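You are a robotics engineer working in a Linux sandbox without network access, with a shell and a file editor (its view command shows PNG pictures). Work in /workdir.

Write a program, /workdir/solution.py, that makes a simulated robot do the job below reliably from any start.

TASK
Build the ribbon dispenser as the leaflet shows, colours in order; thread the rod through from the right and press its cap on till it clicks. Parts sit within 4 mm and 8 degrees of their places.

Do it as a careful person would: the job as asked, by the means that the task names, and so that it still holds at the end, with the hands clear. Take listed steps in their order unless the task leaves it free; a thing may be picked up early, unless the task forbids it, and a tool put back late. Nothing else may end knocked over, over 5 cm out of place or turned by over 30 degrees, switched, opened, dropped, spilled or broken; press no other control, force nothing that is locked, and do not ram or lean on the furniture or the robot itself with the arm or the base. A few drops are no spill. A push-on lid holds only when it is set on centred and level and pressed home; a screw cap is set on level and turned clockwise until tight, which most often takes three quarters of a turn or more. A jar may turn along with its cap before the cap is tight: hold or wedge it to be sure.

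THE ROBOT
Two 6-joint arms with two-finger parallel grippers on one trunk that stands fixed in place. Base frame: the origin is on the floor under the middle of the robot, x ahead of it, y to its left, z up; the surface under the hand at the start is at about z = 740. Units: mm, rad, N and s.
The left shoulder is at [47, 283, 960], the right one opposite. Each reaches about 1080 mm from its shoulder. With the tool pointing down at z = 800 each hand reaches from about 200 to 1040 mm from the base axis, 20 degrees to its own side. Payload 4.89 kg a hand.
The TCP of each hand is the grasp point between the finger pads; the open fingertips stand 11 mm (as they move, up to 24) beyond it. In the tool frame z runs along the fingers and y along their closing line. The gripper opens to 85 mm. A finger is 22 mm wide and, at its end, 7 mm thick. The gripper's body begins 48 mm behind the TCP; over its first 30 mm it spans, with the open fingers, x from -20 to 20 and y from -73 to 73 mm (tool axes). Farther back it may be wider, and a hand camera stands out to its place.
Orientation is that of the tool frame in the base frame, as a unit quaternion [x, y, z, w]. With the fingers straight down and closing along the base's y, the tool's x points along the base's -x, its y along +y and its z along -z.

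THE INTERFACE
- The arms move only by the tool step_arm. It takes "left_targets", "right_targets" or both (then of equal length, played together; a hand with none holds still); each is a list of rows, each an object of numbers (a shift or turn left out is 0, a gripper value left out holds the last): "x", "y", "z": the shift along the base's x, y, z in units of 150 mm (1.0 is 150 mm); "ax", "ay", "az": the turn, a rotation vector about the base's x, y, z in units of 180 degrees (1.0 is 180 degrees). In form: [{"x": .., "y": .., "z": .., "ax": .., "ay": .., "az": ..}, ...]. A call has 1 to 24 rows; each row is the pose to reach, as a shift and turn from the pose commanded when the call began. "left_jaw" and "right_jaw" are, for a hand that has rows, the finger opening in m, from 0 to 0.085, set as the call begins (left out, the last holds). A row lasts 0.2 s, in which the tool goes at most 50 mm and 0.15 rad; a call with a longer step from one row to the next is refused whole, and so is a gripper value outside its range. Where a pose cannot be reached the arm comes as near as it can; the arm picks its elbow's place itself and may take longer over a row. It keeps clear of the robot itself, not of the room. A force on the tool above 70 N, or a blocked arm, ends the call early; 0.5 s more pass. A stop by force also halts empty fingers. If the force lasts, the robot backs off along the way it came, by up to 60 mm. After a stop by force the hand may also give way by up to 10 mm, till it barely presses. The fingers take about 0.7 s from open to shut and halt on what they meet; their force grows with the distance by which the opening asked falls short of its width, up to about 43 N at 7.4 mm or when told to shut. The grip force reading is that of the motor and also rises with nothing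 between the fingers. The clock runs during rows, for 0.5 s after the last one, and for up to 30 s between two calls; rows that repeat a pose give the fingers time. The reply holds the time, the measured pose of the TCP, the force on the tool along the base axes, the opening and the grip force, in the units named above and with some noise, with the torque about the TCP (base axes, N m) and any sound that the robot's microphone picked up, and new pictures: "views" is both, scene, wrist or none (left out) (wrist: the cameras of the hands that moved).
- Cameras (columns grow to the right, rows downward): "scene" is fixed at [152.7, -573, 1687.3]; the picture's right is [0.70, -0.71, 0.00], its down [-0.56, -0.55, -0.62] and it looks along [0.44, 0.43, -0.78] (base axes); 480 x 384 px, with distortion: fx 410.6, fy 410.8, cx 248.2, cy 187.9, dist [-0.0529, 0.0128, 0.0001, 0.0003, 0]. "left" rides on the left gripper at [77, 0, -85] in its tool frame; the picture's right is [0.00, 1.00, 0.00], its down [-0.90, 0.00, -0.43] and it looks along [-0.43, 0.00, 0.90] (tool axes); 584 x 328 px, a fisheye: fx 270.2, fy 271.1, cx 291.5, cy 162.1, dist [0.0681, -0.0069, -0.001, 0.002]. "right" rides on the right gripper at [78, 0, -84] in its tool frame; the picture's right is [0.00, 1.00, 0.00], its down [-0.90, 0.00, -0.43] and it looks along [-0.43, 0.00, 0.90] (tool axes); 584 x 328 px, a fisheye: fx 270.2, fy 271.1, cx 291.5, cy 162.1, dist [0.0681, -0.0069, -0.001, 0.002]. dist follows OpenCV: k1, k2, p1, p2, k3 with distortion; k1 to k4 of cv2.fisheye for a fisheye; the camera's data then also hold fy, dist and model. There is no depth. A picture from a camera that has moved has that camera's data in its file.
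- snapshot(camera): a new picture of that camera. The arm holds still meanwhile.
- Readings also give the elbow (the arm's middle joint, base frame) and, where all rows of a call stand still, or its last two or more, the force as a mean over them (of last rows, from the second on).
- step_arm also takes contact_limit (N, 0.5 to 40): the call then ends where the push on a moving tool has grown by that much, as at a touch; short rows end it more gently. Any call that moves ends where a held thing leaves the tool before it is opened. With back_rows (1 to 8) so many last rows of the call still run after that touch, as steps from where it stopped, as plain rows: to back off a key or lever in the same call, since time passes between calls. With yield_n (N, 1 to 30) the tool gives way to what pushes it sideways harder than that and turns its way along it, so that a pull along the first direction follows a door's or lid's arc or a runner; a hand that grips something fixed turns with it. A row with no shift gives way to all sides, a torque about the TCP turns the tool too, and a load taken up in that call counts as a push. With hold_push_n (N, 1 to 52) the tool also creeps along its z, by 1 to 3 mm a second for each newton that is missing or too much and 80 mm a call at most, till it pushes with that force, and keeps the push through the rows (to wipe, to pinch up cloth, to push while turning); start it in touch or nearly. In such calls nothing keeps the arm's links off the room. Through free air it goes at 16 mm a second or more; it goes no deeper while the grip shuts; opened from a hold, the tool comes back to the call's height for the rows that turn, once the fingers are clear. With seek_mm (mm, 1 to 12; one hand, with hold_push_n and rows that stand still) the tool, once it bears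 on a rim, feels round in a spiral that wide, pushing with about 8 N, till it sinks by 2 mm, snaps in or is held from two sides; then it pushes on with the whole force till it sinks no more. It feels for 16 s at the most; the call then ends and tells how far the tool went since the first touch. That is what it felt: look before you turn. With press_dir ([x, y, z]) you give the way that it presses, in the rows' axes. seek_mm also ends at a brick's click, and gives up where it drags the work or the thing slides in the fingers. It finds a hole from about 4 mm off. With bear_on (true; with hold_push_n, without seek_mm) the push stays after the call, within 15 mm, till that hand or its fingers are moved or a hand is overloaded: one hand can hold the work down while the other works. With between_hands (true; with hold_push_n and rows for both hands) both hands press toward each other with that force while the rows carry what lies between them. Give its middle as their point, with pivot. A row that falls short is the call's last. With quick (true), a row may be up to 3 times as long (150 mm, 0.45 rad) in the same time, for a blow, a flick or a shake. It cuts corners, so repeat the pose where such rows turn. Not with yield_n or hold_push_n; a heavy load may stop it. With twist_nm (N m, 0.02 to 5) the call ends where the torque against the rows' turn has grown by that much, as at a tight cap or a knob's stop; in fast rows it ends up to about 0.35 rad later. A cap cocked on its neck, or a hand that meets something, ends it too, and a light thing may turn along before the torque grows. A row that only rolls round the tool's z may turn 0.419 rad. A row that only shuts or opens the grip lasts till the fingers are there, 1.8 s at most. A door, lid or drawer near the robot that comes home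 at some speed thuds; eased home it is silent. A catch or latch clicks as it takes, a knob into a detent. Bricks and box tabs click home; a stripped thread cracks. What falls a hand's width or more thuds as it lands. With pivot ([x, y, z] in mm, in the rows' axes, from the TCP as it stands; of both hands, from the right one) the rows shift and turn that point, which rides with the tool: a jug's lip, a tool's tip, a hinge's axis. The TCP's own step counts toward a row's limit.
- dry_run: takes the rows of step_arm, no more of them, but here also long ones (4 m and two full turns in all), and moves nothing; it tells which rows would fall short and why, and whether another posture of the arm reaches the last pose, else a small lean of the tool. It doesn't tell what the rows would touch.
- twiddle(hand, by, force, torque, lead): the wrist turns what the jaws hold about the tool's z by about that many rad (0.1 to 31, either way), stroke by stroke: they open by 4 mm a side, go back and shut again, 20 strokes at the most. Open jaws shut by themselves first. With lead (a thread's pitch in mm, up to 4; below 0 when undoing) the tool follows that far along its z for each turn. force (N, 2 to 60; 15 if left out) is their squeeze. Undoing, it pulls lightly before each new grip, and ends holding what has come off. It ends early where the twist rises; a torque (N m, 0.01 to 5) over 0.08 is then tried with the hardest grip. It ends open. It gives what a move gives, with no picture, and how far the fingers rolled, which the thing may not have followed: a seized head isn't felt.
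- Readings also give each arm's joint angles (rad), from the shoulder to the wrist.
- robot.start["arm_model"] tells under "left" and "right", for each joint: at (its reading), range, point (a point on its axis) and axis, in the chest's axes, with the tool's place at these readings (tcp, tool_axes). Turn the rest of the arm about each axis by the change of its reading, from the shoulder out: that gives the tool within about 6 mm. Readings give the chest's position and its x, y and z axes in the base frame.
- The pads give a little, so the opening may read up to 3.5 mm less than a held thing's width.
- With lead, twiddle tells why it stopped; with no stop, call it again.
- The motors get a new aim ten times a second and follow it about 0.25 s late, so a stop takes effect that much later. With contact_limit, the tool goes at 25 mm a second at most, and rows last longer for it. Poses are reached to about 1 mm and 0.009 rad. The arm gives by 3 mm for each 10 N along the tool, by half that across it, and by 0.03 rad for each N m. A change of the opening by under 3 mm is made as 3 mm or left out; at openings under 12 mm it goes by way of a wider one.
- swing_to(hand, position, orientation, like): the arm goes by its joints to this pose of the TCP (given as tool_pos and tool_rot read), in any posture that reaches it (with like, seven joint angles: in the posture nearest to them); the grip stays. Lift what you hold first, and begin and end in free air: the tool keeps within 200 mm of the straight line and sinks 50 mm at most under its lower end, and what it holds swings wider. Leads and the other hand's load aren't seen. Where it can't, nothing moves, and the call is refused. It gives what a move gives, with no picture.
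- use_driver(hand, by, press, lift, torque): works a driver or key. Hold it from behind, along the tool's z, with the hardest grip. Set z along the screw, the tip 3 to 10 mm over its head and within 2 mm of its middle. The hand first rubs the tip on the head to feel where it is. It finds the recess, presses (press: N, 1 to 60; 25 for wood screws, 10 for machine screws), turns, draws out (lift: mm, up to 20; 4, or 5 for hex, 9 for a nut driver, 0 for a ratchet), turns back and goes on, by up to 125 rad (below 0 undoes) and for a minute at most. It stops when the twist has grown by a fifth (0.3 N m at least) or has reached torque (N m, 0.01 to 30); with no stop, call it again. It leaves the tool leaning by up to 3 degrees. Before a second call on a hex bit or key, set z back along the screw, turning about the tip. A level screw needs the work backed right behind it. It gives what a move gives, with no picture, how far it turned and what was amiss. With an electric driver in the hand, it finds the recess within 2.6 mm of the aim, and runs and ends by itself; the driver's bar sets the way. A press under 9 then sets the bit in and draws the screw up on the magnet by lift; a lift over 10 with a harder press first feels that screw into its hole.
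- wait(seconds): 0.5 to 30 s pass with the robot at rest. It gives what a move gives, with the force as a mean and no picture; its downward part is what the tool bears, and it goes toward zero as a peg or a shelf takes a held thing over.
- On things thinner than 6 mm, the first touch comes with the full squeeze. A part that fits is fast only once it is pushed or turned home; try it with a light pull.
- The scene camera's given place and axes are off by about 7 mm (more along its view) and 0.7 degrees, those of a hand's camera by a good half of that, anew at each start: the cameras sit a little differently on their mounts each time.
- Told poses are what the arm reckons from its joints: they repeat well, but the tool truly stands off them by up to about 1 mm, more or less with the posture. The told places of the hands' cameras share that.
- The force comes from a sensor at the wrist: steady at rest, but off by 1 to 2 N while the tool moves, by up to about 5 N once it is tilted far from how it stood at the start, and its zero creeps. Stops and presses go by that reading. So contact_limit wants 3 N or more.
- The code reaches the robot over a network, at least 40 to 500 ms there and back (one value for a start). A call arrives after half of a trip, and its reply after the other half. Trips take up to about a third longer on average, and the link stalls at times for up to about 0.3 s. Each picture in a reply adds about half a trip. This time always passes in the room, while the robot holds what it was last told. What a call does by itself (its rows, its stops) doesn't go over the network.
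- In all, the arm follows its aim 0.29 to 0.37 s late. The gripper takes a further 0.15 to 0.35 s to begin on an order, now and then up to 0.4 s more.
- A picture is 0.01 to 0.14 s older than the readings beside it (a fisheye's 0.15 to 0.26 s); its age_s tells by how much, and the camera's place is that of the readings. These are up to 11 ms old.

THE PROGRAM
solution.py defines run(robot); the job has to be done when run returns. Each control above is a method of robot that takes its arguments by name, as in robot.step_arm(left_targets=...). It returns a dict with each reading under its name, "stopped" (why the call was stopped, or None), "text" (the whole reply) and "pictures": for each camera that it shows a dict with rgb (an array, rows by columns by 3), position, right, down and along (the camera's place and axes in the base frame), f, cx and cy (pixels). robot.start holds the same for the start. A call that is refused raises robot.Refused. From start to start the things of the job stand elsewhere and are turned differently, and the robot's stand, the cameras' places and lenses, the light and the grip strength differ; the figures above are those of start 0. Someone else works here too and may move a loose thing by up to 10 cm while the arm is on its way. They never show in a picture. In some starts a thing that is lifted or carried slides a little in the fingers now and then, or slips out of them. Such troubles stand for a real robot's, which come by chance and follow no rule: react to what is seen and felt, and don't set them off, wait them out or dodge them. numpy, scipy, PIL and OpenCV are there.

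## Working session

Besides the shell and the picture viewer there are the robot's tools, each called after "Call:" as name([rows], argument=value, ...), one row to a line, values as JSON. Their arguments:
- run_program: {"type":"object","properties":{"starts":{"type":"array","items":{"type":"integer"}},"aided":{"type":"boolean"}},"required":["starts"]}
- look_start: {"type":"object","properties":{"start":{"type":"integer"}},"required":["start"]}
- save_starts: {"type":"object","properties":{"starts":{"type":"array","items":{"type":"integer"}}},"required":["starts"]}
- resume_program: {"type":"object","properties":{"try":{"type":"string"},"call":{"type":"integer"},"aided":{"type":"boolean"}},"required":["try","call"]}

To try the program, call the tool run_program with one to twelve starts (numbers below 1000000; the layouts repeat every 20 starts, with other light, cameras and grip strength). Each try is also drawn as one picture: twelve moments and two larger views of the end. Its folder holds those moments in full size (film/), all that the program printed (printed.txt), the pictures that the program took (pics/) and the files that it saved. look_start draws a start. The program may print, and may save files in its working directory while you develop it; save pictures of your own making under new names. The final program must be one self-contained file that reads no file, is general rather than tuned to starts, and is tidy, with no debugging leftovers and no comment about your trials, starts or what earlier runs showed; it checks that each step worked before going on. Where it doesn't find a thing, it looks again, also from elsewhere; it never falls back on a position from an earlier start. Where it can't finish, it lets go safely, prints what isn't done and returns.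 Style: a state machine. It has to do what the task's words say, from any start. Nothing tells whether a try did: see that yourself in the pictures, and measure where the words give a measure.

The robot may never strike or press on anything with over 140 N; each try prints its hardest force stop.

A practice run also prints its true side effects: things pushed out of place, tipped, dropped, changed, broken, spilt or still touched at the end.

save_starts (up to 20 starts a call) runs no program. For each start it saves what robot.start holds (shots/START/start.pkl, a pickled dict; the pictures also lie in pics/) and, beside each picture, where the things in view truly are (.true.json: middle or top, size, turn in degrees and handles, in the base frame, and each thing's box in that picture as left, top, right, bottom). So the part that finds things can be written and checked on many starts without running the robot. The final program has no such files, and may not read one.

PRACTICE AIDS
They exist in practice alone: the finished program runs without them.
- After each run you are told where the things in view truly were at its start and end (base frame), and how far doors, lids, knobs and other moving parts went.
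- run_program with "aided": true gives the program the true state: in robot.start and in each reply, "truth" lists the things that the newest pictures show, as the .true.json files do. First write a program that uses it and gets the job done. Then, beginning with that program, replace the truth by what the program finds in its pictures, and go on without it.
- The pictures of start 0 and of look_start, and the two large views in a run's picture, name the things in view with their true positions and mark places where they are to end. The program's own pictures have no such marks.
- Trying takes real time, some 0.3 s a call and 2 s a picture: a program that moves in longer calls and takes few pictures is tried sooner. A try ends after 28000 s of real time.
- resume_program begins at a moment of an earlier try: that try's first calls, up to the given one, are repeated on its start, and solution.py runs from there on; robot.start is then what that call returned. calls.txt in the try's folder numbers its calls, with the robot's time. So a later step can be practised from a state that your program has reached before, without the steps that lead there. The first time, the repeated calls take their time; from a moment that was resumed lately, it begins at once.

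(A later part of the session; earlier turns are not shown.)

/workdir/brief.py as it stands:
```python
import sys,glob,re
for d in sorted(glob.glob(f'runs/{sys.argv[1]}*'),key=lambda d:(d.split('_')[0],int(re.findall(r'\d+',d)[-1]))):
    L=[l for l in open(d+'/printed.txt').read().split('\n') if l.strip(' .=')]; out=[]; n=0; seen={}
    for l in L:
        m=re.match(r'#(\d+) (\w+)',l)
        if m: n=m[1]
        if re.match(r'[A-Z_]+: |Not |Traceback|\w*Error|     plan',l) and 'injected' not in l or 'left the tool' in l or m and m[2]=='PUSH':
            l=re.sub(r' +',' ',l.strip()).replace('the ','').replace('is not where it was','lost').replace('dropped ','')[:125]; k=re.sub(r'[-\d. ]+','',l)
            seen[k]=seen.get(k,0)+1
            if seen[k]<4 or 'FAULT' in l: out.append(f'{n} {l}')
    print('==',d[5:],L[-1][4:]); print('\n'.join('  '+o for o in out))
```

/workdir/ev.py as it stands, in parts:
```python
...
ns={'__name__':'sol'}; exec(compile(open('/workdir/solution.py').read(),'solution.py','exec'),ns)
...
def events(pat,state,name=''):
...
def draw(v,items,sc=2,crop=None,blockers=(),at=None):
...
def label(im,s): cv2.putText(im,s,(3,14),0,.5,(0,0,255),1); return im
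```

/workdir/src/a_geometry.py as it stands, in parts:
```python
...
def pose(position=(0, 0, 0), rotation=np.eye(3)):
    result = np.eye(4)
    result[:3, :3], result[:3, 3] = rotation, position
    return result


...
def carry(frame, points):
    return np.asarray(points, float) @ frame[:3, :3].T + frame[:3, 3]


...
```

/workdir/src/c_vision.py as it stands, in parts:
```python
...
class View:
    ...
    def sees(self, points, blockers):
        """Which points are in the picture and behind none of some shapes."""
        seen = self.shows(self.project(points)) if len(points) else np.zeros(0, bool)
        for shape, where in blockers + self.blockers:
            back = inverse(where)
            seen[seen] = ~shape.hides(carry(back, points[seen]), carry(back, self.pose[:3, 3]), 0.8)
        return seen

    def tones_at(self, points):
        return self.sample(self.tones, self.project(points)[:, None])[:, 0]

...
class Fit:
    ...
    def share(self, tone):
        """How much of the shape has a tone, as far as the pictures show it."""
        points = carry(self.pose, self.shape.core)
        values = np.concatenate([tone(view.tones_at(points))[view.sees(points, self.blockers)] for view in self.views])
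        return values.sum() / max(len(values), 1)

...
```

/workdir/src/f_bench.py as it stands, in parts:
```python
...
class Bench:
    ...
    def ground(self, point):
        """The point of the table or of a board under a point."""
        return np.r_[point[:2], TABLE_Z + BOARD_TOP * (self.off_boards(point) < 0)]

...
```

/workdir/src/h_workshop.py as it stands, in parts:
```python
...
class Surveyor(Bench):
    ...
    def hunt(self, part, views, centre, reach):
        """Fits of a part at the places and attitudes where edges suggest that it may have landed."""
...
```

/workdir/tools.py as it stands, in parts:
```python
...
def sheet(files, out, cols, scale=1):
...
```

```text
                                                                                                                                                                                                                                                                                                                                                                                                                                                                                                                                                                                                                                                                                                                                                                                                                                                                                                                                                                                                                                                                                                                                                                                                                                                                                                                                                                                                                                                                                                                                                                                                                                                                                                                                                                      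                                                                                                                                                                                                                                                                                                                                                                                                                                                                                                                                                                                                                                                                                                                                                                            .

start 54: the program ran to its end; ended at 1493 s after 539 calls; force stops 0; side effects: none; picture: runs/025_start54/film.png
truly, at the start (base frame, mm): dispenser base middle [708.0, -91.0, 758.0], turned -143.0 degrees; end plate middle [688.0, 311.0, 776.0], turned -95.0 degrees; end plate middle [683.0, 251.0, 776.0], turned -95.0 degrees; plywood divider middle [768.0, 304.0, 773.0], turned -95.0 degrees; plywood divider middle [763.0, 251.0, 773.0], turned -95.0 degrees; plywood divider middle [758.0, 197.0, 773.0], turned -95.0 degrees; plywood divider middle [754.0, 143.0, 773.0], turned -95.0 degrees; taped ribbon roll middle [655.0, -518.0, 759.0], turned 145.0 degrees; taped ribbon roll middle [674.0, -309.0, 766.0], turned 170.0 degrees; taped ribbon roll middle [775.0, -482.0, 766.0], turned 135.0 degrees; taped ribbon roll middle [674.0, -420.0, 766.0], turned -105.0 degrees; taped ribbon roll middle [760.0, -314.0, 766.0], turned 107.0 degrees; headed rod middle [602.0, -356.0, 768.0], turned -107.0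 degrees; ribbon guide middle [599.0, 190.0, 767.0], turned 75.0 degrees; rod cap middle [676.0, 171.0, 764.0], turned -95.0 degrees; ribbon board middle [701.0, -381.0, 755.0], turned -105.0 degrees
truly, at the end (base frame, mm): dispenser base middle [649.0, -75.0, 758.0], turned -90.0 degrees; end plate middle [657.0, 7.0, 784.0], turned -90.0 degrees; end plate middle [657.0, -157.0, 784.0], turned -90.0 degrees; plywood divider middle [656.0, -123.0, 781.0], turned -90.0 degrees; plywood divider middle [657.0, -91.0, 781.0], turned -90.0 degrees; taped ribbon roll middle [657.0, -11.0, 790.0], turned 180.0 degrees; taped ribbon roll middle [656.0, -43.0, 790.0], turned 180.0 degrees; taped ribbon roll middle [656.0, -75.0, 790.0], turned 0.0 degrees; taped ribbon roll middle [656.0, -106.0, 790.0], turned 0.0 degrees; taped ribbon roll middle [657.0, -138.0, 790.0], turned 0.0 degrees; headed rod middle [657.0, -78.0, 789.0], turned -86.0 degrees; ribbon guide middle [607.0, -75.0, 775.0], turned 90.0 degrees; rod cap middle [657.0, 21.0, 789.0], turned 180.0 degrees; ribbon board middle [701.0, -381.0, 755.0], turned -105.0 degrees; satin petal box middle [560.0, -755.0, 755.0], turned -91.0 degrees; divider board middle [676.0, 231.0, 747.0], turned -95.0 degrees
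t.
END calls 539 real 1561 cpu 131 clock 1492.4
                                                                                                                                                                                                                                                                                                                                                                                                                                                                                                                                                                                                                                                                                                                                                                                                                                                                                                                                                                                                                                                                                                                                                                                                                                                                                                                                                                                                                                                                                                                                                                                                                                                                                                                                                                                                                                                                                                                                                                                                                                                                                                                                                                                                                                                                                                                                                                                                                                                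                                                                                                  .

start 55: the program ran to its end; ended at 1045 s after 300 calls; force stops 0; side effects: none; picture: runs/025_start55/film.png
truly, at the start (base frame, mm): dispenser base middle [555.0, -75.0, 758.0], turned 103.0 degrees; end plate middle [616.0, 306.0, 776.0], turned -82.0 degrees; end plate middle [624.0, 245.0, 776.0], turned -82.0 degrees; plywood divider middle [695.0, 317.0, 773.0], turned -82.0 degrees; plywood divider middle [702.0, 263.0, 773.0], turned -82.0 degrees; plywood divider middle [710.0, 210.0, 773.0], turned -82.0 degrees; plywood divider middle [717.0, 156.0, 773.0], turned -82.0 degrees; taped ribbon roll middle [735.0, -502.0, 764.0], turned -150.0 degrees; taped ribbon roll middle [598.0, -332.0, 766.0], turned -92.0 degrees; taped ribbon roll middle [731.0, -393.0, 766.0], turned 19.0 degrees; taped ribbon roll middle [579.0, -421.0, 766.0], turned -115.0 degrees; taped ribbon roll middle [728.0, -258.0, 764.0], turned -14.0 degrees; headed rod middle [509.0, -375.0, 768.0], turned -90.0 degrees; ribbon guide middle [625.0, 66.0, 753.0], turned 179.0 degrees; rod cap middle [579.0, 181.0, 764.0], turned 79.0 degrees; divider board middle [622.0, 225.0, 747.0], turned -82.0 degrees
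truly, at the end (base frame, mm): dispenser base middle [597.0, -96.0, 758.0], turned -90.0 degrees; end plate middle [605.0, -14.0, 784.0], turned -90.0 degrees; end plate middle [605.0, -178.0, 784.0], turned -90.0 degrees; plywood divider middle [695.0, 317.0, 773.0], turned -82.0 degrees; plywood divider middle [702.0, 263.0, 773.0], turned -82.0 degrees; plywood divider middle [710.0, 210.0, 773.0], turned -82.0 degrees; plywood divider middle [697.0, 81.0, 759.0], turned -76.0 degrees; taped ribbon roll middle [735.0, -502.0, 764.0], turned -150.0 degrees; taped ribbon roll middle [598.0, -332.0, 766.0], turned -92.0 degrees; taped ribbon roll middle [731.0, -393.0, 766.0], turned 19.0 degrees; taped ribbon roll middle [579.0, -421.0, 766.0], turned -115.0 degrees; taped ribbon roll middle [728.0, -258.0, 764.0], turned -14.0 degrees; headed rod middle [509.0, -375.0, 768.0], turned -90.0 degrees; ribbon guide middle [625.0, 66.0, 753.0], turned 179.0 degrees; rod cap middle [579.0, 181.0, 764.0], turned 79.0 degrees; ribbon board middle [611.0, -377.0, 755.0], turned -92.0 degrees
de
END calls 300 real 1354 cpu 453 clock 1044.5
                                                                                                                                                                                                                                                                                                                                                                                                                                                                                                                                                                                                                                                                                                                                                                                                                                                                                                                                                                                                                                                                                                                                                                                                                                                                                             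                                                                                                                                                                                                                                                                                                                                                                                                                                                                                                                                                                                                                                                                                                                                                                                                                                                                                                                                                                                                                                                                                                                                                                                                                                                     .

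start 56: the program ran to its end; ended at 1446 s after 601 calls; force stops 0; side effects: none; picture: runs/025_start56/film.png
truly, at the start (base frame, mm): dispenser base middle [700.0, -23.0, 758.0], turned 153.0 degrees; end plate middle [631.0, 372.0, 776.0], turned -90.0 degrees; end plate middle [631.0, 311.0, 776.0], turned -90.0 degrees; plywood divider middle [711.0, 373.0, 773.0], turned -90.0 degrees; plywood divider middle [711.0, 319.0, 773.0], turned -90.0 degrees; plywood divider middle [712.0, 265.0, 773.0], turned -90.0 degrees; plywood divider middle [712.0, 211.0, 773.0], turned -90.0 degrees; taped ribbon roll middle [741.0, -416.0, 752.0], turned 114.0 degrees; taped ribbon roll middle [615.0, -215.0, 766.0], turned -90.0 degrees; taped ribbon roll middle [740.0, -181.0, 766.0], turned -150.0 degrees; taped ribbon roll middle [615.0, -305.0, 766.0], turned -90.0 degrees; taped ribbon roll middle [459.0, -347.0, 752.0], turned -70.0 degrees; headed rod middle [528.0, -262.0, 768.0], turned -92.0 degrees; ribbon guide middle [813.0, 360.0, 753.0], turned -73.0 degrees; rod cap middle [617.0, 270.0, 764.0], turned -33.0 degrees; divider board middle [626.0, 291.0, 747.0], turned -90.0 degrees
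truly, at the end (base frame, mm): dispenser base middle [648.0, -5.0, 758.0], turned -90.0 degrees; end plate middle [657.0, 77.0, 784.0], turned -90.0 degrees; end plate middle [656.0, -87.0, 784.0], turned -90.0 degrees; plywood divider middle [656.0, -53.0, 781.0], turned -90.0 degrees; plywood divider middle [656.0, -21.0, 781.0], turned -90.0 degrees; taped ribbon roll middle [656.0, 59.0, 790.0], turned -1.0 degrees; taped ribbon roll middle [657.0, 26.0, 790.0], turned 178.0 degrees; taped ribbon roll middle [656.0, -5.0, 790.0], turned -1.0 degrees; taped ribbon roll middle [655.0, -38.0, 790.0], turned 0.0 degrees; taped ribbon roll middle [656.0, -67.0, 790.0], turned 180.0 degrees; headed rod middle [657.0, -8.0, 789.0], turned -179.0 degrees; ribbon guide middle [606.0, -5.0, 775.0], turned -90.0 degrees; rod cap middle [657.0, 91.0, 789.0], turned 180.0 degrees; satin petal box middle [510.0, -655.0, 755.0], turned -91.0 degrees; hair clip box middle [610.0, -655.0, 756.0], turned -90.0 degrees; divider board middle [626.0, 291.0, 747.0], turned -90.0 degrees
t.
END calls 601 real 1485 cpu 188 clock 1446.3
                                                                                                                                                                                                                                                                                                                                                                                                                                                                                                                                                                                                                                                                                                                                                                                                                                                                                                                                                                                                                                                                                                                                                                                                                                                                                                             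                                                                                                                                                                                                                                                                                                                                                                                                                                                                                                                                                                                                                                                                                                                                                                                                                                                                                                                                                                                                                                                                                                                                                                                                                                     .

start 57: the program ran to its end; ended at 1276 s after 524 calls; force stops 0; side effects: none; picture: runs/025_start57/film.png
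truly, at the start (base frame, mm): dispenser base middle [598.0, -80.0, 758.0], turned 133.0 degrees; end plate middle [656.0, 312.0, 776.0], turned -99.0 degrees; end plate middle [647.0, 251.0, 776.0], turned -99.0 degrees; plywood divider middle [735.0, 299.0, 773.0], turned -99.0 degrees; plywood divider middle [727.0, 246.0, 773.0], turned -99.0 degrees; plywood divider middle [718.0, 193.0, 773.0], turned -99.0 degrees; plywood divider middle [710.0, 139.0, 773.0], turned -99.0 degrees; taped ribbon roll middle [585.0, -504.0, 759.0], turned -160.0 degrees; taped ribbon roll middle [646.0, -325.0, 766.0], turned -102.0 degrees; taped ribbon roll middle [714.0, -493.0, 766.0], turned 1.0 degrees; taped ribbon roll middle [627.0, -413.0, 766.0], turned -102.0 degrees; taped ribbon roll middle [734.0, -381.0, 766.0], turned -14.0 degrees; headed rod middle [551.0, -352.0, 768.0], turned -103.0 degrees; ribbon guide middle [546.0, 284.0, 767.0], turned -135.0 degrees; rod cap middle [634.0, 172.0, 764.0], turned -99.0 degrees; ribbon board middle [651.0, -372.0, 755.0], turned -102.0 degrees
truly, at the end (base frame, mm): dispenser base middle [644.0, -90.0, 758.0], turned -90.0 degrees; end plate middle [652.0, -8.0, 784.0], turned -90.0 degrees; end plate middle [651.0, -173.0, 784.0], turned -90.0 degrees; plywood divider middle [652.0, -139.0, 781.0], turned -90.0 degrees; plywood divider middle [652.0, -107.0, 781.0], turned -90.0 degrees; taped ribbon roll middle [651.0, -26.0, 790.0], turned 180.0 degrees; taped ribbon roll middle [652.0, -57.0, 790.0], turned -1.0 degrees; taped ribbon roll middle [651.0, -90.0, 790.0], turned 180.0 degrees; taped ribbon roll middle [651.0, -122.0, 790.0], turned 0.0 degrees; taped ribbon roll middle [651.0, -153.0, 790.0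], turned 180.0 degrees; headed rod middle [651.0, -93.0, 789.0], turned -2.0 degrees; ribbon guide middle [601.0, -90.0, 775.0], turned 90.0 degrees; rod cap middle [652.0, 6.0, 789.0], turned 0.0 degrees; ribbon board middle [651.0, -372.0, 755.0], turned -102.0 degrees; satin petal box middle [510.0, -755.0, 755.0], turned -91.0 degrees; divider board middle [638.0, 232.0, 747.0], turned -99.0 degrees
t.
END calls 524 real 1317 cpu 163 clock 1275.9
                                                                                                                                                                                                                                                                                                                                                                                                                                                                                                                                                                                                                                                                                                                                                                                                                                                                                                                                                                                                                                                                                                                                                                                                                                                                                                                                                                                                                                                                                                                                                                                                                                                                                                                                                                                                                                                                                                                                                                                                                        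                                                                                                                                                                                                                                                                                                                                                                                                                                                                                                                          .

start 58: the program ran to its end; ended at 2387 s after 778 calls; force stops 0; side effects: dispenser guide on the floor; picture: runs/025_start58/film.png
truly, at the start (base frame, mm): dispenser base middle [797.0, -67.0, 758.0], turned 52.0 degrees; end plate middle [737.0, 275.0, 776.0], turned -96.0 degrees; end plate middle [731.0, 215.0, 776.0], turned -96.0 degrees; plywood divider middle [817.0, 267.0, 773.0], turned -96.0 degrees; plywood divider middle [811.0, 214.0, 773.0], turned -96.0 degrees; plywood divider middle [806.0, 160.0, 773.0], turned -96.0 degrees; plywood divider middle [801.0, 106.0, 773.0], turned -96.0 degrees; taped ribbon roll middle [907.0, -275.0, 752.0], turned 121.0 degrees; taped ribbon roll middle [699.0, -309.0, 766.0], turned -90.0 degrees; taped ribbon roll middle [628.0, -92.0, 752.0], turned 110.0 degrees; taped ribbon roll middle [699.0, -399.0, 766.0], turned -90.0 degrees; taped ribbon roll middle [713.0, -515.0, 752.0], turned -3.0 degrees; headed rod middle [612.0, -356.0, 768.0], turned -94.0 degrees; ribbon guide middle [757.0, 337.0, 761.0], turned -23.0 degrees; rod cap middle [761.0, 162.0, 764.0], turned 166.0 degrees; ribbon board middle [714.0, -354.0, 755.0], turned -90.0 degrees
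truly, at the end (base frame, mm): dispenser base middle [740.0, -39.0, 758.0], turned -90.0 degrees; end plate middle [748.0, 43.0, 784.0], turned -90.0 degrees; end plate middle [748.0, -122.0, 784.0], turned -90.0 degrees; plywood divider middle [748.0, -56.0, 781.0], turned -90.0 degrees; plywood divider middle [748.0, -24.0, 781.0], turned -90.0 degrees; taped ribbon roll middle [748.0, 24.0, 790.0], turned -1.0 degrees; taped ribbon roll middle [748.0, -7.0, 790.0], turned 179.0 degrees; taped ribbon roll middle [748.0, -39.0, 790.0], turned 0.0 degrees; taped ribbon roll middle [749.0, -72.0, 790.0], turned -180.0 degrees; taped ribbon roll middle [749.0, -102.0, 790.0], turned -180.0 degrees; headed rod middle [748.0, -42.0, 789.0], turned -180.0 degrees; ribbon guide middle [533.0, 27.0, 13.0], turned 90.0 degrees; rod cap middle [748.0, 57.0, 789.0], turned 0.0 degrees; ribbon board middle [714.0, -354.0, 755.0], turned -90.0 degrees; satin petal box middle [610.0, -755.0, 755.0], turned -91.0 degrees; hair clip box middle [710.0, -755.0, 756.0], turned -90.0 degrees
de
END calls 778 real 2481 cpu 729 clock 2387.2
                                                                                                                                                                                                                                                                                                                                                                                                                                                                                                                                                                                                                                                                                                                                                                                                                                                                                                                                                                                                                                                                                                                                                                                                                                                                                                         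                                                                                                                                                                                                                                                                                                                                                                                                                                                                                                                                                                                                                                                                                                                                                                                                                                                                                                                                                                                                                                                                                                                                                                                                                                         .

start 59: the program ran to its end; ended at 1287 s after 548 calls; force stops 0; side effects: none; picture: runs/025_start59/film.png
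truly, at the start (base frame, mm): dispenser base middle [704.0, 48.0, 758.0], turned -180.0 degrees; end plate middle [627.0, 374.0, 776.0], turned -94.0 degrees; end plate middle [622.0, 313.0, 776.0], turned -94.0 degrees; plywood divider middle [707.0, 368.0, 773.0], turned -94.0 degrees; plywood divider middle [703.0, 314.0, 773.0], turned -94.0 degrees; plywood divider middle [699.0, 260.0, 773.0], turned -94.0 degrees; plywood divider middle [694.0, 206.0, 773.0], turned -94.0 degrees; taped ribbon roll middle [604.0, -64.0, 752.0], turned 127.0 degrees; taped ribbon roll middle [594.0, -214.0, 766.0], turned -102.0 degrees; taped ribbon roll middle [561.0, -403.0, 752.0], turned -11.0 degrees; taped ribbon roll middle [575.0, -302.0, 766.0], turned -102.0 degrees; taped ribbon roll middle [771.0, -197.0, 760.0], turned 77.0 degrees; headed rod middle [500.0, -242.0, 768.0], turned -105.0 degrees; ribbon guide middle [527.0, 273.0, 767.0], turned -116.0 degrees; rod cap middle [617.0, 279.0, 764.0], turned -170.0 degrees; ribbon board middle [600.0, -262.0, 755.0], turned -102.0 degrees
truly, at the end (base frame, mm): dispenser base middle [708.0, 56.0, 758.0], turned -90.0 degrees; end plate middle [715.0, 137.0, 784.0], turned -90.0 degrees; end plate middle [716.0, -26.0, 784.0], turned -90.0 degrees; plywood divider middle [716.0, 8.0, 781.0], turned -90.0 degrees; plywood divider middle [716.0, 40.0, 781.0], turned -90.0 degrees; plywood divider middle [715.0, 72.0, 781.0], turned -90.0 degrees; plywood divider middle [715.0, 104.0, 781.0], turned -90.0 degrees; taped ribbon roll middle [715.0, 120.0, 790.0], turned 0.0 degrees; taped ribbon roll middle [716.0, 88.0, 790.0], turned -180.0 degrees; taped ribbon roll middle [715.0, 56.0, 790.0], turned 0.0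 degrees; taped ribbon roll middle [715.0, 24.0, 790.0], turned 0.0 degrees; taped ribbon roll middle [716.0, -6.0, 790.0], turned 0.0 degrees; headed rod middle [716.0, 53.0, 789.0], turned -179.0 degrees; ribbon guide middle [666.0, 56.0, 775.0], turned -90.0 degrees; rod cap middle [715.0, 152.0, 790.0], turned 0.0 degrees; satin petal box middle [510.0, -655.0, 755.0], turned -91.0 degrees
t.
END calls 548 real 1432 cpu 158 clock 1287.0
                                                                                                                                                                                                                                                                                                                                                                                                                                                                                                                                                                                                                                                                                                                                                                                                                                                                                                                                                                                                                                                                                                                                                                                                                                                                                                                                                                                                                                                                                                                                                                                                                                                                                                                                                                                                                                                                                                                                                                                                                                   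                                                                                                                                                                                                                                                                                                                                                                                                                                                                                                               .

start 60: the program ran to its end; ended at 1282 s after 498 calls; force stops 0; side effects: none; picture: runs/025_start60/film.png
truly, at the start (base frame, mm): dispenser base middle [592.0, -64.0, 758.0], turned -110.0 degrees; end plate middle [632.0, 324.0, 776.0], turned -95.0 degrees; end plate middle [627.0, 263.0, 776.0], turned -95.0 degrees; plywood divider middle [712.0, 317.0, 773.0], turned -95.0 degrees; plywood divider middle [707.0, 264.0, 773.0], turned -95.0 degrees; plywood divider middle [703.0, 210.0, 773.0], turned -95.0 degrees; plywood divider middle [699.0, 156.0, 773.0], turned -95.0 degrees; taped ribbon roll middle [703.0, -273.0, 763.0], turned 11.0 degrees; taped ribbon roll middle [546.0, -296.0, 766.0], turned -168.0 degrees; taped ribbon roll middle [438.0, -217.0, 759.0], turned 5.0 degrees; taped ribbon roll middle [556.0, -377.0, 766.0], turned 170.0 degrees; taped ribbon roll middle [662.0, -538.0, 752.0], turned -49.0 degrees; headed rod middle [463.0, -363.0, 768.0], turned -92.0 degrees; ribbon guide middle [509.0, 196.0, 767.0], turned 86.0 degrees; rod cap middle [642.0, 215.0, 764.0], turned 139.0 degrees; divider board middle [621.0, 243.0, 747.0], turned -95.0 degrees
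truly, at the end (base frame, mm): dispenser base middle [591.0, -64.0, 758.0], turned -110.0 degrees; end plate middle [627.0, 10.0, 784.0], turned -110.0 degrees; end plate middle [570.0, -144.0, 784.0], turned -110.0 degrees; plywood divider middle [582.0, -112.0, 781.0], turned -110.0 degrees; plywood divider middle [593.0, -82.0, 781.0], turned -110.0 degrees; taped ribbon roll middle [621.0, -7.0, 790.0], turned -20.0 degrees; taped ribbon roll middle [610.0, -36.0, 790.0], turned 160.0 degrees; taped ribbon roll middle [598.0, -66.0, 790.0], turned -20.0 degrees; taped ribbon roll middle [587.0, -96.0, 790.0], turned -20.0 degrees; taped ribbon roll middle [577.0, -125.0, 790.0], turned -20.0 degrees; headed rod middle [598.0, -70.0, 789.0], turned -105.0 degrees; ribbon guide middle [552.0, -50.0, 775.0], turned 70.0 degrees; rod cap middle [632.0, 23.0, 789.0], turned 160.0 degrees; ribbon board middle [565.0, -358.0, 755.0], turned -88.0 degrees; divider board middle [620.0, 243.0, 747.0], turned -94.0 degrees; satin petal box middle [460.0, -755.0, 755.0], turned -91.0 degrees
t.
END calls 498 real 1402 cpu 126 clock 1281.4
                                                                                                                                                                                                                                                                                                                                                                                                                                                                                                                                                                                                                                                                                                                                                                                                                                                                                                                                                                                                                                                                                                                                                                                                                                                                                              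                                                                                                                                                                                                                                                                                                                                                                                                                                                                                                                                                                                                                                                                                                                                                                                                                                                                                                                                                                                                                                                                                                                                                                                                                                                    .
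```

```bash
cd /workdir && python brief.py 025 | cut -c1-170
```

```text
== 025_start47 calls 303 real 1375 cpu 411 clock 1096.3
  116 #117 stopped in row 1 (left hand): held thing left tool; commanded pose is now measured one []
  116 LINE_UP: divider slipped out of fingers
  119 SEARCH: divider is nowhere on table
  181 LOCATE: divider lost
  189 SEARCH: divider is nowhere on table
  245 SEARCH: divider is nowhere on table
  301 Not done: divider, divider, divider, white roll, green roll, red roll, yellow roll, purple roll, rod, cap, guide
== 025_start48 calls 503 real 1157 cpu 101 clock 1162.8
  158 FAULT: white roll carry row 1 of 12 at [ 630. -143. 819.] base [150. 7. 79.] up [ 0.5 -0. 0.9]
  269 FAULT: yellow roll carry row 17 of 21 at [ 619. -170. 830.] base [177. -3. 90.] up [-0. -0. 1.]
  350 FAULT: rod lift row 1 of 2 at [ 512. -240. 797.] base [ 247. -111. 57.] up [0. 0. 1.]
  406 FAULT: cap carry row 2 of 13 at [589. 287. 802.] base [-277. -29. 62.] up [-0.6 -0.1 0.8]
  459 FAULT: guide lift row 1 of 2 at [485. 146. 789.] base [-139. -137. 49.] up [-0.1 -0. 1. ]
== 025_start49 calls 558 real 1381 cpu 124 clock 1460.9
  150 #152 stopped in row 8 (left hand): held thing left tool; commanded pose is now measured one ['heard: thud']
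  150 CARRY: divider slipped out of fingers
  166 plan: hold 105 left merit -14 up [ 1. -0. -0.] spot [825. -59. 742.]
  184 plan: hold 74 left merit -15 up [-1. 0. -0.] spot None
  247 FAULT: green roll carry row 0 of 9 at [ 707. -148. 810.] base [240. 18. 70.] up [ 0. -0. 1.]
  266 TAKE: green roll lost
  318 FAULT: red roll carry row 4 of 12 at [698. -58. 815.] base [150. 8. 75.] up [ 0.8 -0. 0.6]
  375 FAULT: yellow roll carry row 2 of 12 at [698. -58. 817.] base [150. 8. 77.] up [ 0.6 -0. 0.8]
  396 plan: hold 1 right merit 17 up [-0. -0. 1.] spot None
  489 FAULT: cap carry row 0 of 17 at [715. 360. 808.] base [-270. 22. 68.] up [-0.2 -0.2 1. ]
== 025_start50 calls 509 real 1283 cpu 147 clock 1215.6
  71 FAULT: end plate lift row 2 of 4 at [842. 335. 783.] base [-345. 162. 43.] up [0. 0. 1.]
  71 #82 stopped in row 2 (left hand): held thing left tool; commanded pose is now measured one []
  71 LIFT: end plate slipped out of fingers
  267 FAULT: red roll carry row 13 of 38 at [ 816. -293. 808.] base [283. 136. 68.] up [0.8 0.2 0.5]
  379 FAULT: rod carry row 0 of 3 at [ 675. -323. 812.] base [313. -5. 72.] up [-0. -0. 1.]
  431 FAULT: cap lift row 2 of 4 at [770. 238. 771.] base [-248. 91. 31.] up [-0. -0. 1.]
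  456 plan: hold 1 left merit 16 up [0. 0. 1.] spot None
  463 FAULT: guide carry row 13 of 16 at [591. 41. 845.] base [-51. -89. 105.] up [-0. 0. 1.]
  481 plan: hold 3 left merit -5 up [-0. -1. 0.] spot None
== 025_start53 calls 510 real 1230 cpu 120 clock 1230.9
  73 #74 stopped in row 1 (left hand): held thing left tool; commanded pose is now measured one []
  73 CARRY: end plate slipped out of fingers
  97 LOWER: end plate does not go in
  182 FAULT: divider carry row 5 of 13 at [685. 132. 882.] base [-219. 44. 142.] up [-0. 0. 1.]
  200 plan: hold 42 right merit -12 up [ 1. -0. -0.] spot [453. 310. 742.]
  218 plan: hold 74 left merit -11 up [ 1. -0. -0.] spot None
  301 TAKE: red roll lost
  384 FAULT: purple roll carry row 11 of 13 at [ 647. -268. 818.] base [180. 8. 78.] up [ 1. 0. -0.]
== 025_start54 calls 539 real 1561 cpu 131 clock 1492.4
  205 FAULT: green roll carry row 4 of 9 at [ 667. -273. 815.] base [198. 19. 75.] up [0. 0. 1.]
  225 TAKE: green roll lost
  243 plan: hold 1 right merit 20 up [-0. -0. 1.] spot None
  278 FAULT: red roll carry row 10 of 34 at [ 742. -407. 808.] base [331. 95. 68.] up [0.8 0.2 0.6]
  361 FAULT: purple roll carry row 11 of 22 at [ 699. -287. 815.] base [211. 51. 75.] up [0. 0. 1.]
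  442 FAULT: cap line_up row 0 of 1 at [659. 52. 790.] base [-127. 9. 50.] up [-1. 0. -0.]
  466 plan: hold 3 left merit 9 up [ 1. 0. -0.] spot [730. 170. 765.]
== 025_start55 calls 300 real 1354 cpu 453 clock 1044.5
  92 FAULT: divider carry row 2 of 9 at [718. 156. 883.] base [-253. 119. 143.] up [-0. 0. 1.]
  122 LOCATE: divider lost
  130 SEARCH: divider is nowhere on table
  186 SEARCH: divider is nowhere on table
  242 SEARCH: divider is nowhere on table
  298 Not done: divider, divider, divider, divider, white roll, green roll, red roll, yellow roll, purple roll, rod, cap, guide
== 025_start56 calls 601 real 1485 cpu 188 clock 1446.3
  31 plan: hold 1 left merit 27 up [0. 0. 1.] spot None
  112 FAULT: divider carry row 3 of 10 at [704. 229. 882.] base [-234. 55. 142.] up [ 0. -0. 1.]
  130 plan: hold 22 left merit -10 up [1. 0. 0.] spot [634. 470. 742.]
  147 plan: hold 32 left merit -14 up [ 1. 0. -0.] spot None
  172 FAULT: divider carry row 11 of 12 at [656. -22. 883.] base [ 17. 8. 143.] up [-0. -0. 1.]
  189 plan: hold 46 left merit -15 up [ 1. -0. 0.] spot [576. 470. 742.]
  207 plan: hold 74 left merit -13 up [1. 0. 0.] spot None
  314 FAULT: red roll carry row 9 of 25 at [ 710. -172. 809.] base [167. 62. 69.] up [0.6 0. 0.8]
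  390 plan: hold 1 right merit 22 up [-0. -0. 1.] spot None
  398 FAULT: purple roll carry row 1 of 13 at [ 657. -156. 819.] base [151. 8. 79.] up [0.5 0. 0.9]
  450 FAULT: rod lift row 0 of 2 at [ 528. -261. 780.] base [ 255. -121. 40.] up [0. 0. 1.]
  502 FAULT: cap carry row 2 of 14 at [621. 249. 803.] base [-254. -27. 63.] up [-0.5 -0.2 0.8]
  558 FAULT: guide carry row 11 of 13 at [627. 32. 847.] base [-37. -22. 107.] up [-0. -0. 1.]
== 025_start57 calls 524 real 1317 cpu 163 clock 1275.9
  31 plan: hold 1 left merit 27 up [0. 0. 1.] spot None
  91 #93 stopped in row 2 (left hand): held thing left tool; commanded pose is now measured one []
  91 LIFT: divider slipped out of fingers
  107 #109 stopped in row 2 (left hand): held thing left tool; commanded pose is now measured one []
  107 LIFT: divider slipped out of fingers
  150 #152 stopped in row 9 (left hand): held thing left tool; commanded pose is now measured one ['heard: thud']
  150 CARRY: divider slipped out of fingers
  166 plan: hold 104 left merit -6 up [ 0.86 -0. 0.51] spot [740. 395. 742.]
  184 plan: hold 74 left merit -14 up [-1. 0. 0.] spot None
  400 FAULT: rod carry row 1 of 4 at [ 575. -337. 806.] base [246. -67. 66.] up [ 0. -0. 1.]
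  478 FAULT: guide carry row 8 of 10 at [590. -15. 806.] base [-76. -53. 66.] up [0. 0. 1.]
  496 plan: hold 3 left merit -5 up [-0. -1. 0.] spot None
== 025_start58 calls 778 real 2481 cpu 729 clock 2387.2
  113 #114 stopped in row 1 (left hand): held thing left tool; commanded pose is now measured one []
  113 CARRY: divider slipped out of fingers
  129 plan: hold 56 left merit -12 up [ 1. 0. -0.] spot [765. 495. 742.]
  146 plan: hold 72 left merit -14 up [1. 0. 0.] spot None
  191 FAULT: divider carry row 2 of 12 at [817. 267. 883.] base [-306. 77. 143.] up [-0. 0. 1.]
  208 plan: hold 122 left merit -9 up [ 1. -0. -0.] spot [765. 495. 742.]
  225 plan: hold 74 left merit -14 up [1. 0. 0.] spot None
  250 TAKE: white roll lost
  307 FAULT: green roll carry row 4 of 13 at [ 654. -135. 836.] base [ 95. -87. 96.] up [1. 0. 0.]
  391 #393 stopped in row 20 (right hand): held thing left tool; commanded pose is now measured one []
  391 CARRY: yellow roll slipped out of fingers
  444 #445 stopped in row 5 (right hand): held thing left tool; commanded pose is now measured one []
  444 CARRY: purple roll slipped out of fingers
  495 FAULT: rod carry row 0 of 5 at [ 613. -357. 812.] base [ 317. -128. 72.] up [0. 0. 1.]
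  546 FAULT: cap carry row 17 of 18 at [747. 91. 791.] base [-130. 7. 51.] up [-1. 0. -0.]
  566 plan: hold 1 left merit 13 up [-1. 0. 0.] spot None
  601 FAULT: guide carry row 8 of 15 at [585. 140. 817.] base [-179. -156. 77.] up [ 0. -0. 1.]
  607 SEARCH: guide is nowhere on table
  664 SEARCH: guide is nowhere on table
  720 SEARCH: guide is nowhere on table
  776 Not done: guide
== 025_start59 calls 548 real 1432 cpu 158 clock 1287.0
  31 plan: hold 1 left merit 27 up [0. 0. 1.] spot None
  203 FAULT: green roll carry row 6 of 12 at [559. 15. 847.] base [ 40. -148. 107.] up [ 1. -0. -0.]
  256 FAULT: red roll carry row 24 of 25 at [715. -95. 829.] base [150. 8. 89.] up [-0. -0. 1.]
  311 FAULT: yellow roll carry row 3 of 23 at [ 584. -282. 830.] base [ 337. -124. 90.] up [-0. -0. 1.]
  394 FAULT: rod line_up row 0 of 1 at [ 714. -146. 791.] base [201. 8. 51.] up [0. 0. 1.]
  450 FAULT: cap line_up row 0 of 1 at [713. 182. 790.] base [-127. 6. 50.] up [-1. 0. -0.]
  470 plan: hold 8 left merit 8 up [-0. 0. -1.] spot [680. 295. 765.]
  526 FAULT: guide line_up row 0 of 1 at [664. 55. 805.] base [ 0. -43. 65.] up [-0. -0. 1.]
== 025_start60 calls 498 real 1402 cpu 126 clock 1281.4
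  197 LOWER: green roll does not go in
  221 TAKE: red roll lost
  302 FAULT: purple roll carry row 1 of 20 at [ 654. -523. 797.] base [410. 215. 57.] up [0. 0. 1.]
  354 FAULT: rod carry row 2 of 3 at [ 508. -291. 798.] base [241. -1. 58.] up [ 0. -0. 1.]
  406 FAULT: cap carry row 12 of 15 at [640. 84. 791.] base [-157. -5. 51.] up [-1. 0. -0.]
  424 plan: hold 2 left merit 2 up [-0. 0. -1.] spot [655. 195. 765.]
```

```bash
cd /workdir && cat t30.py; cat t39.py; sed -n 40,70p ev.py; awk '/^#119 /,/^#189 /' runs/025_start47/printed.txt | grep -v '^ *f' | head; awk '/^#11[0-9] SEARCH/,/^#189 /' runs/025_start47/printed.txt | head -50 | cut -c1-150
```

```text
from ev import *
import sys
# first SEARCH events of given runs: pictures cropped at the truth of the lost part
out=[]
for pat,call in [a.split(':') for a in sys.argv[1:]]:
    for run,c,job,views in events(pat,'SEARCH'):
        if c!=int(call): continue
        part=job.lost[0]; name=ns['_NAMES'][id(part.shape)]
        ts=[t for v in views[:3] for t in v.truth if t['name']==name]
        print(run,c,part.name,'last',part.middle.round())
        seen=set()
        for t in ts:
            k=tuple(np.round(t['centre']))
            if k not in seen: seen.add(k); print('   ',{a:b for a,b in t.items() if a not in('name','box')},'base frame',carry(inverse(job.base.pose),t['centre']).round(1))
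        for v in views[:3]: out.append(label(draw(v,[],3,(500,400),at=job.ground(part.middle)+[0,0,30]),run))
sheet(out,'v/a.png',3,1)
from ev import *
import sys,time
for pat,call in [a.split(':') for a in sys.argv[1:]]:
    for run,c,job,views in events(pat,'SEARCH'):
        if c!=int(call): continue
        part=job.lost[0]; name=ns['_NAMES'][id(part.shape)]
        if isinstance(part,Plate): part.holds=Plate(part.name,part.shape,part.tone,part.hand,0).holds
        job.look_round=lambda *a: views[:3]
        t=time.time(); job.find_part(part,job.ground(part.middle),290,160); job.lost.remove(part)
        ts=[t for v in views[:3] for t in v.truth if t['name']==name]; tr=min(ts,key=lambda t:np.linalg.norm(part.middle-t['centre']))
        print(run,c,part.name,(part.middle-tr['centre']).round(1),'tilt',tr['tilt'],angle_between(part.pose[:3,2],Z).round(1),part.parent,'%.1fs'%(time.time()-t))
        g,spot=job.plan(part,job.base.pose@part.seat); print('   ',g and (round(g.merit),[h is g.hold for h in part.holds].index(True)),spot)
        o,r=e.nearest(2)
        for u,oo,rr in zip(e.pixels,o,r):
            c=tuple(int(a) for a in np.round((u+.5)*sc-.5)); col=(0,255,255) if rr>.4 and abs(oo)<.8 else (255,0,255)
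            cv2.rectangle(im,c,(c[0]+(sc>2),c[1]+(sc>2)),col,-1)
        if k==0: U=e.pixels
    if at is not None: U=v.project(np.array([at]))
    if crop is not None:
        m=((U.min(0)+U.max(0))/2*sc).astype(int) if len(U) else np.array(im.shape[1::-1])//2; w,h=crop
        x0=int(np.clip(m[0]-w//2,0,im.shape[1]-w)); y0=int(np.clip(m[1]-h//2,0,im.shape[0]-h)); im=im[y0:y0+h,x0:x0+w]
    return np.ascontiguousarray(im)
def label(im,s): cv2.putText(im,s,(3,14),0,.5,(0,0,255),1); return im
#119 SEARCH divider
SEARCH: the divider is nowhere on the table
#173 RECOVER divider
#175 SEARCH divider
#181 LOCATE divider
LOCATE: the divider is not where it was
#187 RECOVER divider
#189 SEARCH divider
#119 SEARCH divider
     f35 #125 divider v3 sc 0.37 n221 d[1.0, -0.3, 0.0] r[0.0, 0.0, 0.0] err [0.1, -33.6, 0.3] tilt 0 dyaw -0.1
     f36 #125 divider v3 sc 0.31 n258 d[-0.5, 8.5, -4.6] r[18.0, -0.1, 1.2] err [-0.5, -32.6, 64.5] tilt 0 dyaw 1.0
     f37 #125 divider v3 sc 0.59 n175 d[-0.0, -1.8, -22.0] r[4.4, -0.2, -0.0] err [0.3, -32.5, -19.1] tilt 0 dyaw -0.2
     f38 #125 divider v3 sc 0.43 n190 d[-0.2, -10.5, -11.8] r[-7.1, 0.2, -0.1] err [0.4, -32.5, -7.6] tilt 0 dyaw -0.2
     f39 #125 divider v3 sc 0.44 n228 d[0.1, -13.7, -16.4] r[-2.5, -0.3, 0.0] err [5.0, -32.5, -14.9] tilt 0 dyaw -0.4
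     f40 #125 divider v3 sc 0.41 n237 d[-0.1, -11.8, -10.5] r[-3.4, -0.1, 0.1] err [6.9, -32.5, -13.3] tilt 0 dyaw -0.2
     f41 #125 divider v3 sc 0.50 n156 d[-0.2, -15.9, 3.4] r[-1.6, 0.2, 0.1] err [-3.0, -32.5, -24.1] tilt 0 dyaw 0.0
     f42 #125 divider v3 sc 0.51 n184 d[-0.4, -11.5, -8.7] r[5.2, 0.5, 0.2] err [13.5, -32.6, -16.1] tilt 0 dyaw 0.3
     f43 #125 divider v3 sc 0.37 n304 d[0.5, -5.8, -3.0] r[-2.3, -0.7, 0.2] err [5.7, -32.8, -4.8] tilt 0 dyaw -0.8
     f44 #125 divider v3 sc 0.41 n298 d[-0.3, 2.2, 1.6] r[9.1, 0.3, 0.2] err [1.9, -32.5, -3.3] tilt 0 dyaw -0.2
     f45 #125 divider v3 sc 0.41 n296 d[0.2, -2.8, 0.8] r[-4.5, -0.3, -0.0] err [0.8, -32.6, -0.7] tilt 0 dyaw -0.2
     f46 #125 divider v3 sc 0.54 n218 d[0.5, 6.8, 2.0] r[5.0, -0.7, -0.1] err [-3.4, -32.8, -2.5] tilt 0 dyaw 0.1
     f47 #125 divider v3 sc 0.54 n224 d[0.2, -3.4, 0.5] r[-14.8, -0.3, 0.1] err [-3.3, -32.7, -2.6] tilt 0 dyaw -0.2
     f48 #125 divider v3 sc 0.39 n296 d[0.0, 2.9, 2.2] r[1.9, 0.1, -0.2] err [0.9, -32.7, -6.0] tilt 0 dyaw -0.1
     f49 #125 divider v3 sc 0.42 n245 d[-0.1, 8.4, 7.8] r[4.3, -0.1, 0.2] err [5.5, -32.5, -14.3] tilt 0 dyaw -0.1
     f50 #125 divider v3 sc 0.51 n161 d[-0.0, 14.3, 9.0] r[-3.2, -0.2, -0.1] err [9.4, -32.5, -24.9] tilt 0 dyaw 0.0
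     f51 #125 divider v3 sc 0.41 n251 d[-0.1, -0.6, 4.9] r[-4.0, 0.0, -0.1] err [5.5, -32.6, 0.1] tilt 0 dyaw -0.2
     f52 #125 divider v3 sc 0.35 n251 d[-0.4, 12.7, 2.2] r[9.0, 0.6, 0.4] err [7.0, -32.6, 0.1] tilt 0 dyaw -0.3
     f53 #125 divider v3 sc 0.40 n265 d[-0.3, 5.9, -3.0] r[0.5, 0.3, 0.0] err [3.8, -32.5, 0.9] tilt 0 dyaw -0.3
     f54 #125 divider v3 sc 0.47 n191 d[0.4, 8.4, -20.0] r[-7.3, -0.5, -0.1] err [8.8, -32.8, -18.7] tilt 0 dyaw -0.1
     f55 #125 divider v3 sc 0.85 n339 d[0.6, 0.1, -1.6] r[-1.8, -0.8, 1.0] err [0.7, 0.0, 0.2] tilt 90 dyaw -67.1
     f56 #125 divider v3 sc 0.85 n339 d[0.5, 13.8, 1.4] r[19.8, -1.0, 0.9] err [0.8, 0.0, 0.0] tilt 90 dyaw -65.2
     f57 #125 divider v3 sc 0.85 n339 d[0.4, -19.2, 4.3] r[-30.5, -0.6, 1.2] err [0.9, 0.1, -0.1] tilt 90 dyaw -62.8
     f58 #125 divider v3 sc 0.85 n339 d[0.4, 24.9, 10.0] r[41.4, -1.2, 0.6] err [0.9, -0.0, -0.1] tilt 90 dyaw -63.8
     f59 #125 divider v3 sc 0.54 n339 d[-1.6, -11.8, 0.2] r[-17.2, 1.0, 0.3] err [-0.3, 5.4, -1.1] tilt 90 dyaw 46.7
     f60 #125 divider v3 sc 0.37 n120 d[-11.9, -1.6, 3.8] r[-5.6, 12.5, -0.2] err [10.5, -81.7, -19.6] tilt 0 dyaw 86.3
     f61 #125 divider v3 sc 0.48 n233 d[-5.8, 5.5, -2.4] r[6.9, 11.5, 6.4] err [-62.7, 13.7, -12.7] tilt 0 dyaw 86.2
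     f62 #125 divider v3 sc 0.56 n134 d[4.1, 7.0, -0.2] r[3.0, -5.8, 8.7] err [-61.2, 20.1, -15.7] tilt 0 dyaw 87.5
     f63 #125 divider v3 sc 0.45 n287 d[-0.8, -2.4, -2.3] r[-8.4, 7.5, 1.0] err [-8.9, -100.4, 17.8] tilt 0 dyaw 13.7
     f64 #125 divider v3 sc 0.45 n300 d[-0.9, -5.7, 0.1] r[-5.7, 0.9, -3.5] err [-2.8, -32.8, 23.2] tilt 0 dyaw 0.0
     f65 #125 divider v3 sc 0.54 n118 d[0.2, 5.4, -5.3] r[12.6, 3.1, -4.4] err [-64.4, -93.9, -17.1] tilt 0 dyaw 90.0
     f66 #125 divider v3 sc 0.54 n143 d[2.0, 7.7, -6.0] r[6.5, -4.0, -7.1] err [-61.8, 13.4, -16.4] tilt 0 dyaw -90.0
     f67 #125 divider v3 sc 0.61 n166 d[-3.8, 13.0, -1.5] r[25.0, 1.5, 2.9] err [-65.1, -83.8, -10.6] tilt 0 dyaw 89.9
     f68 #125 divider v3 sc 0.44 n271 d[0.2, 2.9, -0.6] r[9.7, -2.3, 3.0] err [-10.0, -98.3, 19.5] tilt 0 dyaw 15.7
     f69 #131 divider v3 sc 0.41 n260 d[-3.0, 3.6, 3.3] r[1.6, 9.3, 2.5] err [-23.4, -97.9, 14.9] tilt 0 dyaw -3.9
     f70 #131 divider v3 sc 0.39 n256 d[-3.8, -4.2, 4.0] r[-6.7, 3.9, 0.1] err [-20.1, -93.8, 8.2] tilt 0 dyaw -10.5
     f71 #131 divider v3 sc 0.55 n178 d[1.3, -5.1, 0.6] r[4.5, -3.0, 19.6] err [5.6, -65.0, -18.8] tilt 0 dyaw -82.8
     f72 #131 divider v3 sc 0.47 n138 d[-0.2, 2.2, -6.8] r[1.1, -2.4, -2.7] err [-0.8, -70.9, -20.4] tilt 0 dyaw 44.9
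     f73 #131 divider v3 sc 0.40 n302 d[-4.3, -2.7, 0.1] r[0.4, -0.7, -1.4] err [-17.1, -64.3, 6.2] tilt 0 dyaw -0.7
     f74 #131 divider v3 sc 0.38 n253 d[-2.7, -5.7, -4.6] r[-15.9, 3.9, -7.5] err [-1.2, -108.8, 0.4] tilt 0 dyaw -10.8
     f75 #131 divider v3 sc 0.39 n205 d[0.8, 4.5, 1.1] r[14.9, 1.1, -4.6] err [-13.1, -95.4, 13.7] tilt 0 dyaw -4.9
     f76 #131 divider v3 sc 0.34 n224 d[-3.1, -0.3, -6.9] r[-6.4, 3.8, 2.4] err [-181.0, -179.3, -15.2] tilt 0 dyaw -89.9
     f77 #131 divider v3 sc 0.39 n286 d[-3.3, -7.3, -1.9] r[-6.3, 4.5, -9.8] err [-14.8, -68.2, 11.1] tilt 0 dyaw -0.4
     f78 #131 divider v3 sc 0.46 n236 d[1.8, -4.0, -2.9] r[5.2, 3.8, -2.1] err [-185.6, -93.2, 13.7] tilt 0 dyaw 90.0
     f79 #131 divider v3 sc 0.45 n147 d[-4.9, -0.8, 4.4] r[7.7, -1.9, 3.8] err [7.7, -47.3, -19.8] tilt 0 dyaw 22.9
     f80 #131 divider v3 sc 0.47 n192 d[5.3, -4.4, -5.1] r[-7.4, -6.5, -19.1] err [-19.0, -66.5, 9.6] tilt 0 dyaw -15.0
     f81 #131 divider v3 sc 0.37 n324 d[-3.5, 3.5, -5.7] r[4.4, 7.6, -3.8] err [-25.4, -65.4, 5.2] tilt 0 dyaw 0.6
     f82 #131 divider v3 sc 0.39 n183 d[-0.5, 1.6, -3.9] r[1.4, -3.6, 1.1] err [-28.3, -96.1, 9.3] tilt 0 dyaw -9.8
     f83 #137 divider v3 sc 0.85 n315 d[0.5, -0.9, -1.1] r[-1.7, -0.6, -0.4] err [0.7, 0.4, 0.2] tilt 90 dyaw 20.5
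```

```bash
cd /workdir && cat > t46.py <<'E'
from ev import *
import sys
out=[]
for pat,call in [a.split(':') for a in sys.argv[1:]]:
  for st in ('SEARCH','LOCATE'):
    for run,c,job,views in events(pat,st):
        if c!=int(call): continue
        part=job.lost[0] if st=='SEARCH' else job.part; name=ns['_NAMES'][id(part.shape)]
        V=views[:3]
        fits=job.hunt(part,V,job.ground(part.middle),160 if st=='SEARCH' else 130)
        ts=[t for v in V for t in v.truth if t['name']==name and (t['tilt']>5 or name not in('plywood divider','end plate'))]
        tr=ts[0]; print(run,c,st,{k:v for k,v in tr.items() if k not in ('name','box')})
        fits.sort(key=lambda f:-f.score)
        for f in fits[:4]:
            pts=carry(f.pose,f.shape.core); T=np.concatenate([v.tones_at(pts)[v.sees(pts,f.blockers)] for v in f.views])
            print('   sc %.2f merit %.2f n%d share %.2f'%(f.score,f.merit,f.count,f.share(part.tone)),'err',(carry(f.pose,f.shape.middle)-tr['centre']).round(1),'tone',np.median(T,0),'up',f.pose[2,:3], [np.median(v.tones_at(pts),0) for v in f.views])
        for v in V: out.append(label(draw(v,[],3,(420,330),at=tr['centre']),run+' %d'%c))
sheet(out,'v/a.png',3,1)
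E
python t46.py 025_start47:119 025_start55:122 025_start55:130
```

```text
025_start47 119 SEARCH {'centre': [788.0, -43.0, 742.0], 'size': [4.0, 40.0, 58.0], 'yaw': -167.0, 'tilt': 90, 'foot_top_z': [740.0, 744.0]}
   sc 0.85 merit 0.82 n339 share 0.08 err [ 0.9  0.1 -0.1] tone [ 0.16 -0.22 -0.27] up [ 1.   -0.02 -0.02] [array([ 0.14, -0.22, -0.3 ], dtype=float32), array([ 0.18, -0.22, -0.23], dtype=float32), array([ 0.16, -0.22, -0.29], dtype=float32)]
   sc 0.85 merit 0.82 n339 share 0.08 err [ 0.9 -0.  -0.1] tone [ 0.16 -0.22 -0.27] up [ 1.   -0.02 -0.02] [array([ 0.14, -0.22, -0.3 ], dtype=float32), array([ 0.18, -0.22, -0.23], dtype=float32), array([ 0.16, -0.22, -0.29], dtype=float32)]
   sc 0.85 merit 0.82 n339 share 0.08 err [0.7 0.  0.2] tone [ 0.16 -0.22 -0.27] up [ 1.   -0.02 -0.01] [array([ 0.14, -0.22, -0.3 ], dtype=float32), array([ 0.18, -0.22, -0.23], dtype=float32), array([ 0.16, -0.22, -0.29], dtype=float32)]
   sc 0.85 merit 0.82 n339 share 0.08 err [0.8 0.  0. ] tone [ 0.16 -0.22 -0.27] up [ 1.   -0.02 -0.01] [array([ 0.14, -0.22, -0.3 ], dtype=float32), array([ 0.18, -0.22, -0.23], dtype=float32), array([ 0.16, -0.22, -0.29], dtype=float32)]
025_start55 122 LOCATE {'centre': [697.0, 81.0, 759.0], 'size': [4.0, 40.0, 58.0], 'yaw': -76.0, 'tilt': 54, 'foot_top_z': [740.0, 778.0]}
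   sc 0.47 merit 0.42 n154 share 0.51 err [ -88.4 -191.8    3.7] tone [-0.28  0.11  0.1 ] up [ 0.98  0.01 -0.21] [array([-0.43,  0.13,  0.1 ], dtype=float32), array([-0.23,  0.11,  0.09], dtype=float32), array([-0.3 ,  0.13,  0.11], dtype=float32)]
   sc 0.43 merit 0.40 n221 share 0.37 err [ -98.4 -163.6   35. ] tone [-0.4   0.12  0.11] up [ 0.04 -0.16  0.99] [array([-0.44,  0.12,  0.09], dtype=float32), array([-0.65,  0.1 ,  0.08], dtype=float32), array([-0.23,  0.13,  0.16], dtype=float32)]
   sc 0.41 merit 0.39 n281 share 0.40 err [ -88.2 -159.2   29.4] tone [-0.33  0.11  0.09] up [-0.1   0.99  0.04] [array([-0.81,  0.08,  0.02], dtype=float32), array([-0.37,  0.12,  0.08], dtype=float32), array([-0.15,  0.12,  0.14], dtype=float32)]
   sc 0.41 merit 0.39 n281 share 0.38 err [-104.1 -193.2   47.4] tone [-0.36  0.12  0.11] up [0.04 0.35 0.94] [array([-0.43,  0.14,  0.16], dtype=float32), array([-0.2,  0.1,  0.1], dtype=float32), array([-0.27,  0.13,  0.17], dtype=float32)]
025_start55 130 SEARCH {'centre': [697.0, 81.0, 759.0], 'size': [4.0, 40.0, 58.0], 'yaw': -76.0, 'tilt': 54, 'foot_top_z': [740.0, 778.0]}
   sc 0.43 merit 0.41 n268 share 0.47 err [-101.2 -190.4   42.4] tone [-0.2   0.11  0.1 ] up [0.04 0.22 0.98] [array([-0.28,  0.13,  0.14], dtype=float32), array([-0.53,  0.1 ,  0.08], dtype=float32), array([-0.15,  0.13,  0.17], dtype=float32)]
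   sc 0.39 merit 0.37 n192 share 0.39 err [ -98.2 -159.1   32.9] tone [-0.34  0.12  0.1 ] up [-0.02 -0.37  0.93] [array([-0.4 ,  0.12,  0.08], dtype=float32), array([-0.41,  0.12,  0.08], dtype=float32), array([-0.17,  0.14,  0.17], dtype=float32)]
   sc 0.39 merit 0.37 n314 share 0.43 err [ -95.9 -187.8   25.6] tone [-0.22  0.12  0.12] up [ 0.96  0.27 -0.02] [array([-0.29,  0.13,  0.12], dtype=float32), array([-0.23,  0.11,  0.09], dtype=float32), array([-0.18,  0.13,  0.15], dtype=float32)]
   sc 0.36 merit 0.33 n186 share 0.40 err [ -97.5 -160.4   32. ] tone [-0.34  0.12  0.1 ] up [-0.01  0.35  0.94] [array([-0.33,  0.12,  0.09], dtype=float32), array([-0.57,  0.12,  0.07], dtype=float32), array([-0.17,  0.13,  0.16], dtype=float32)]
```

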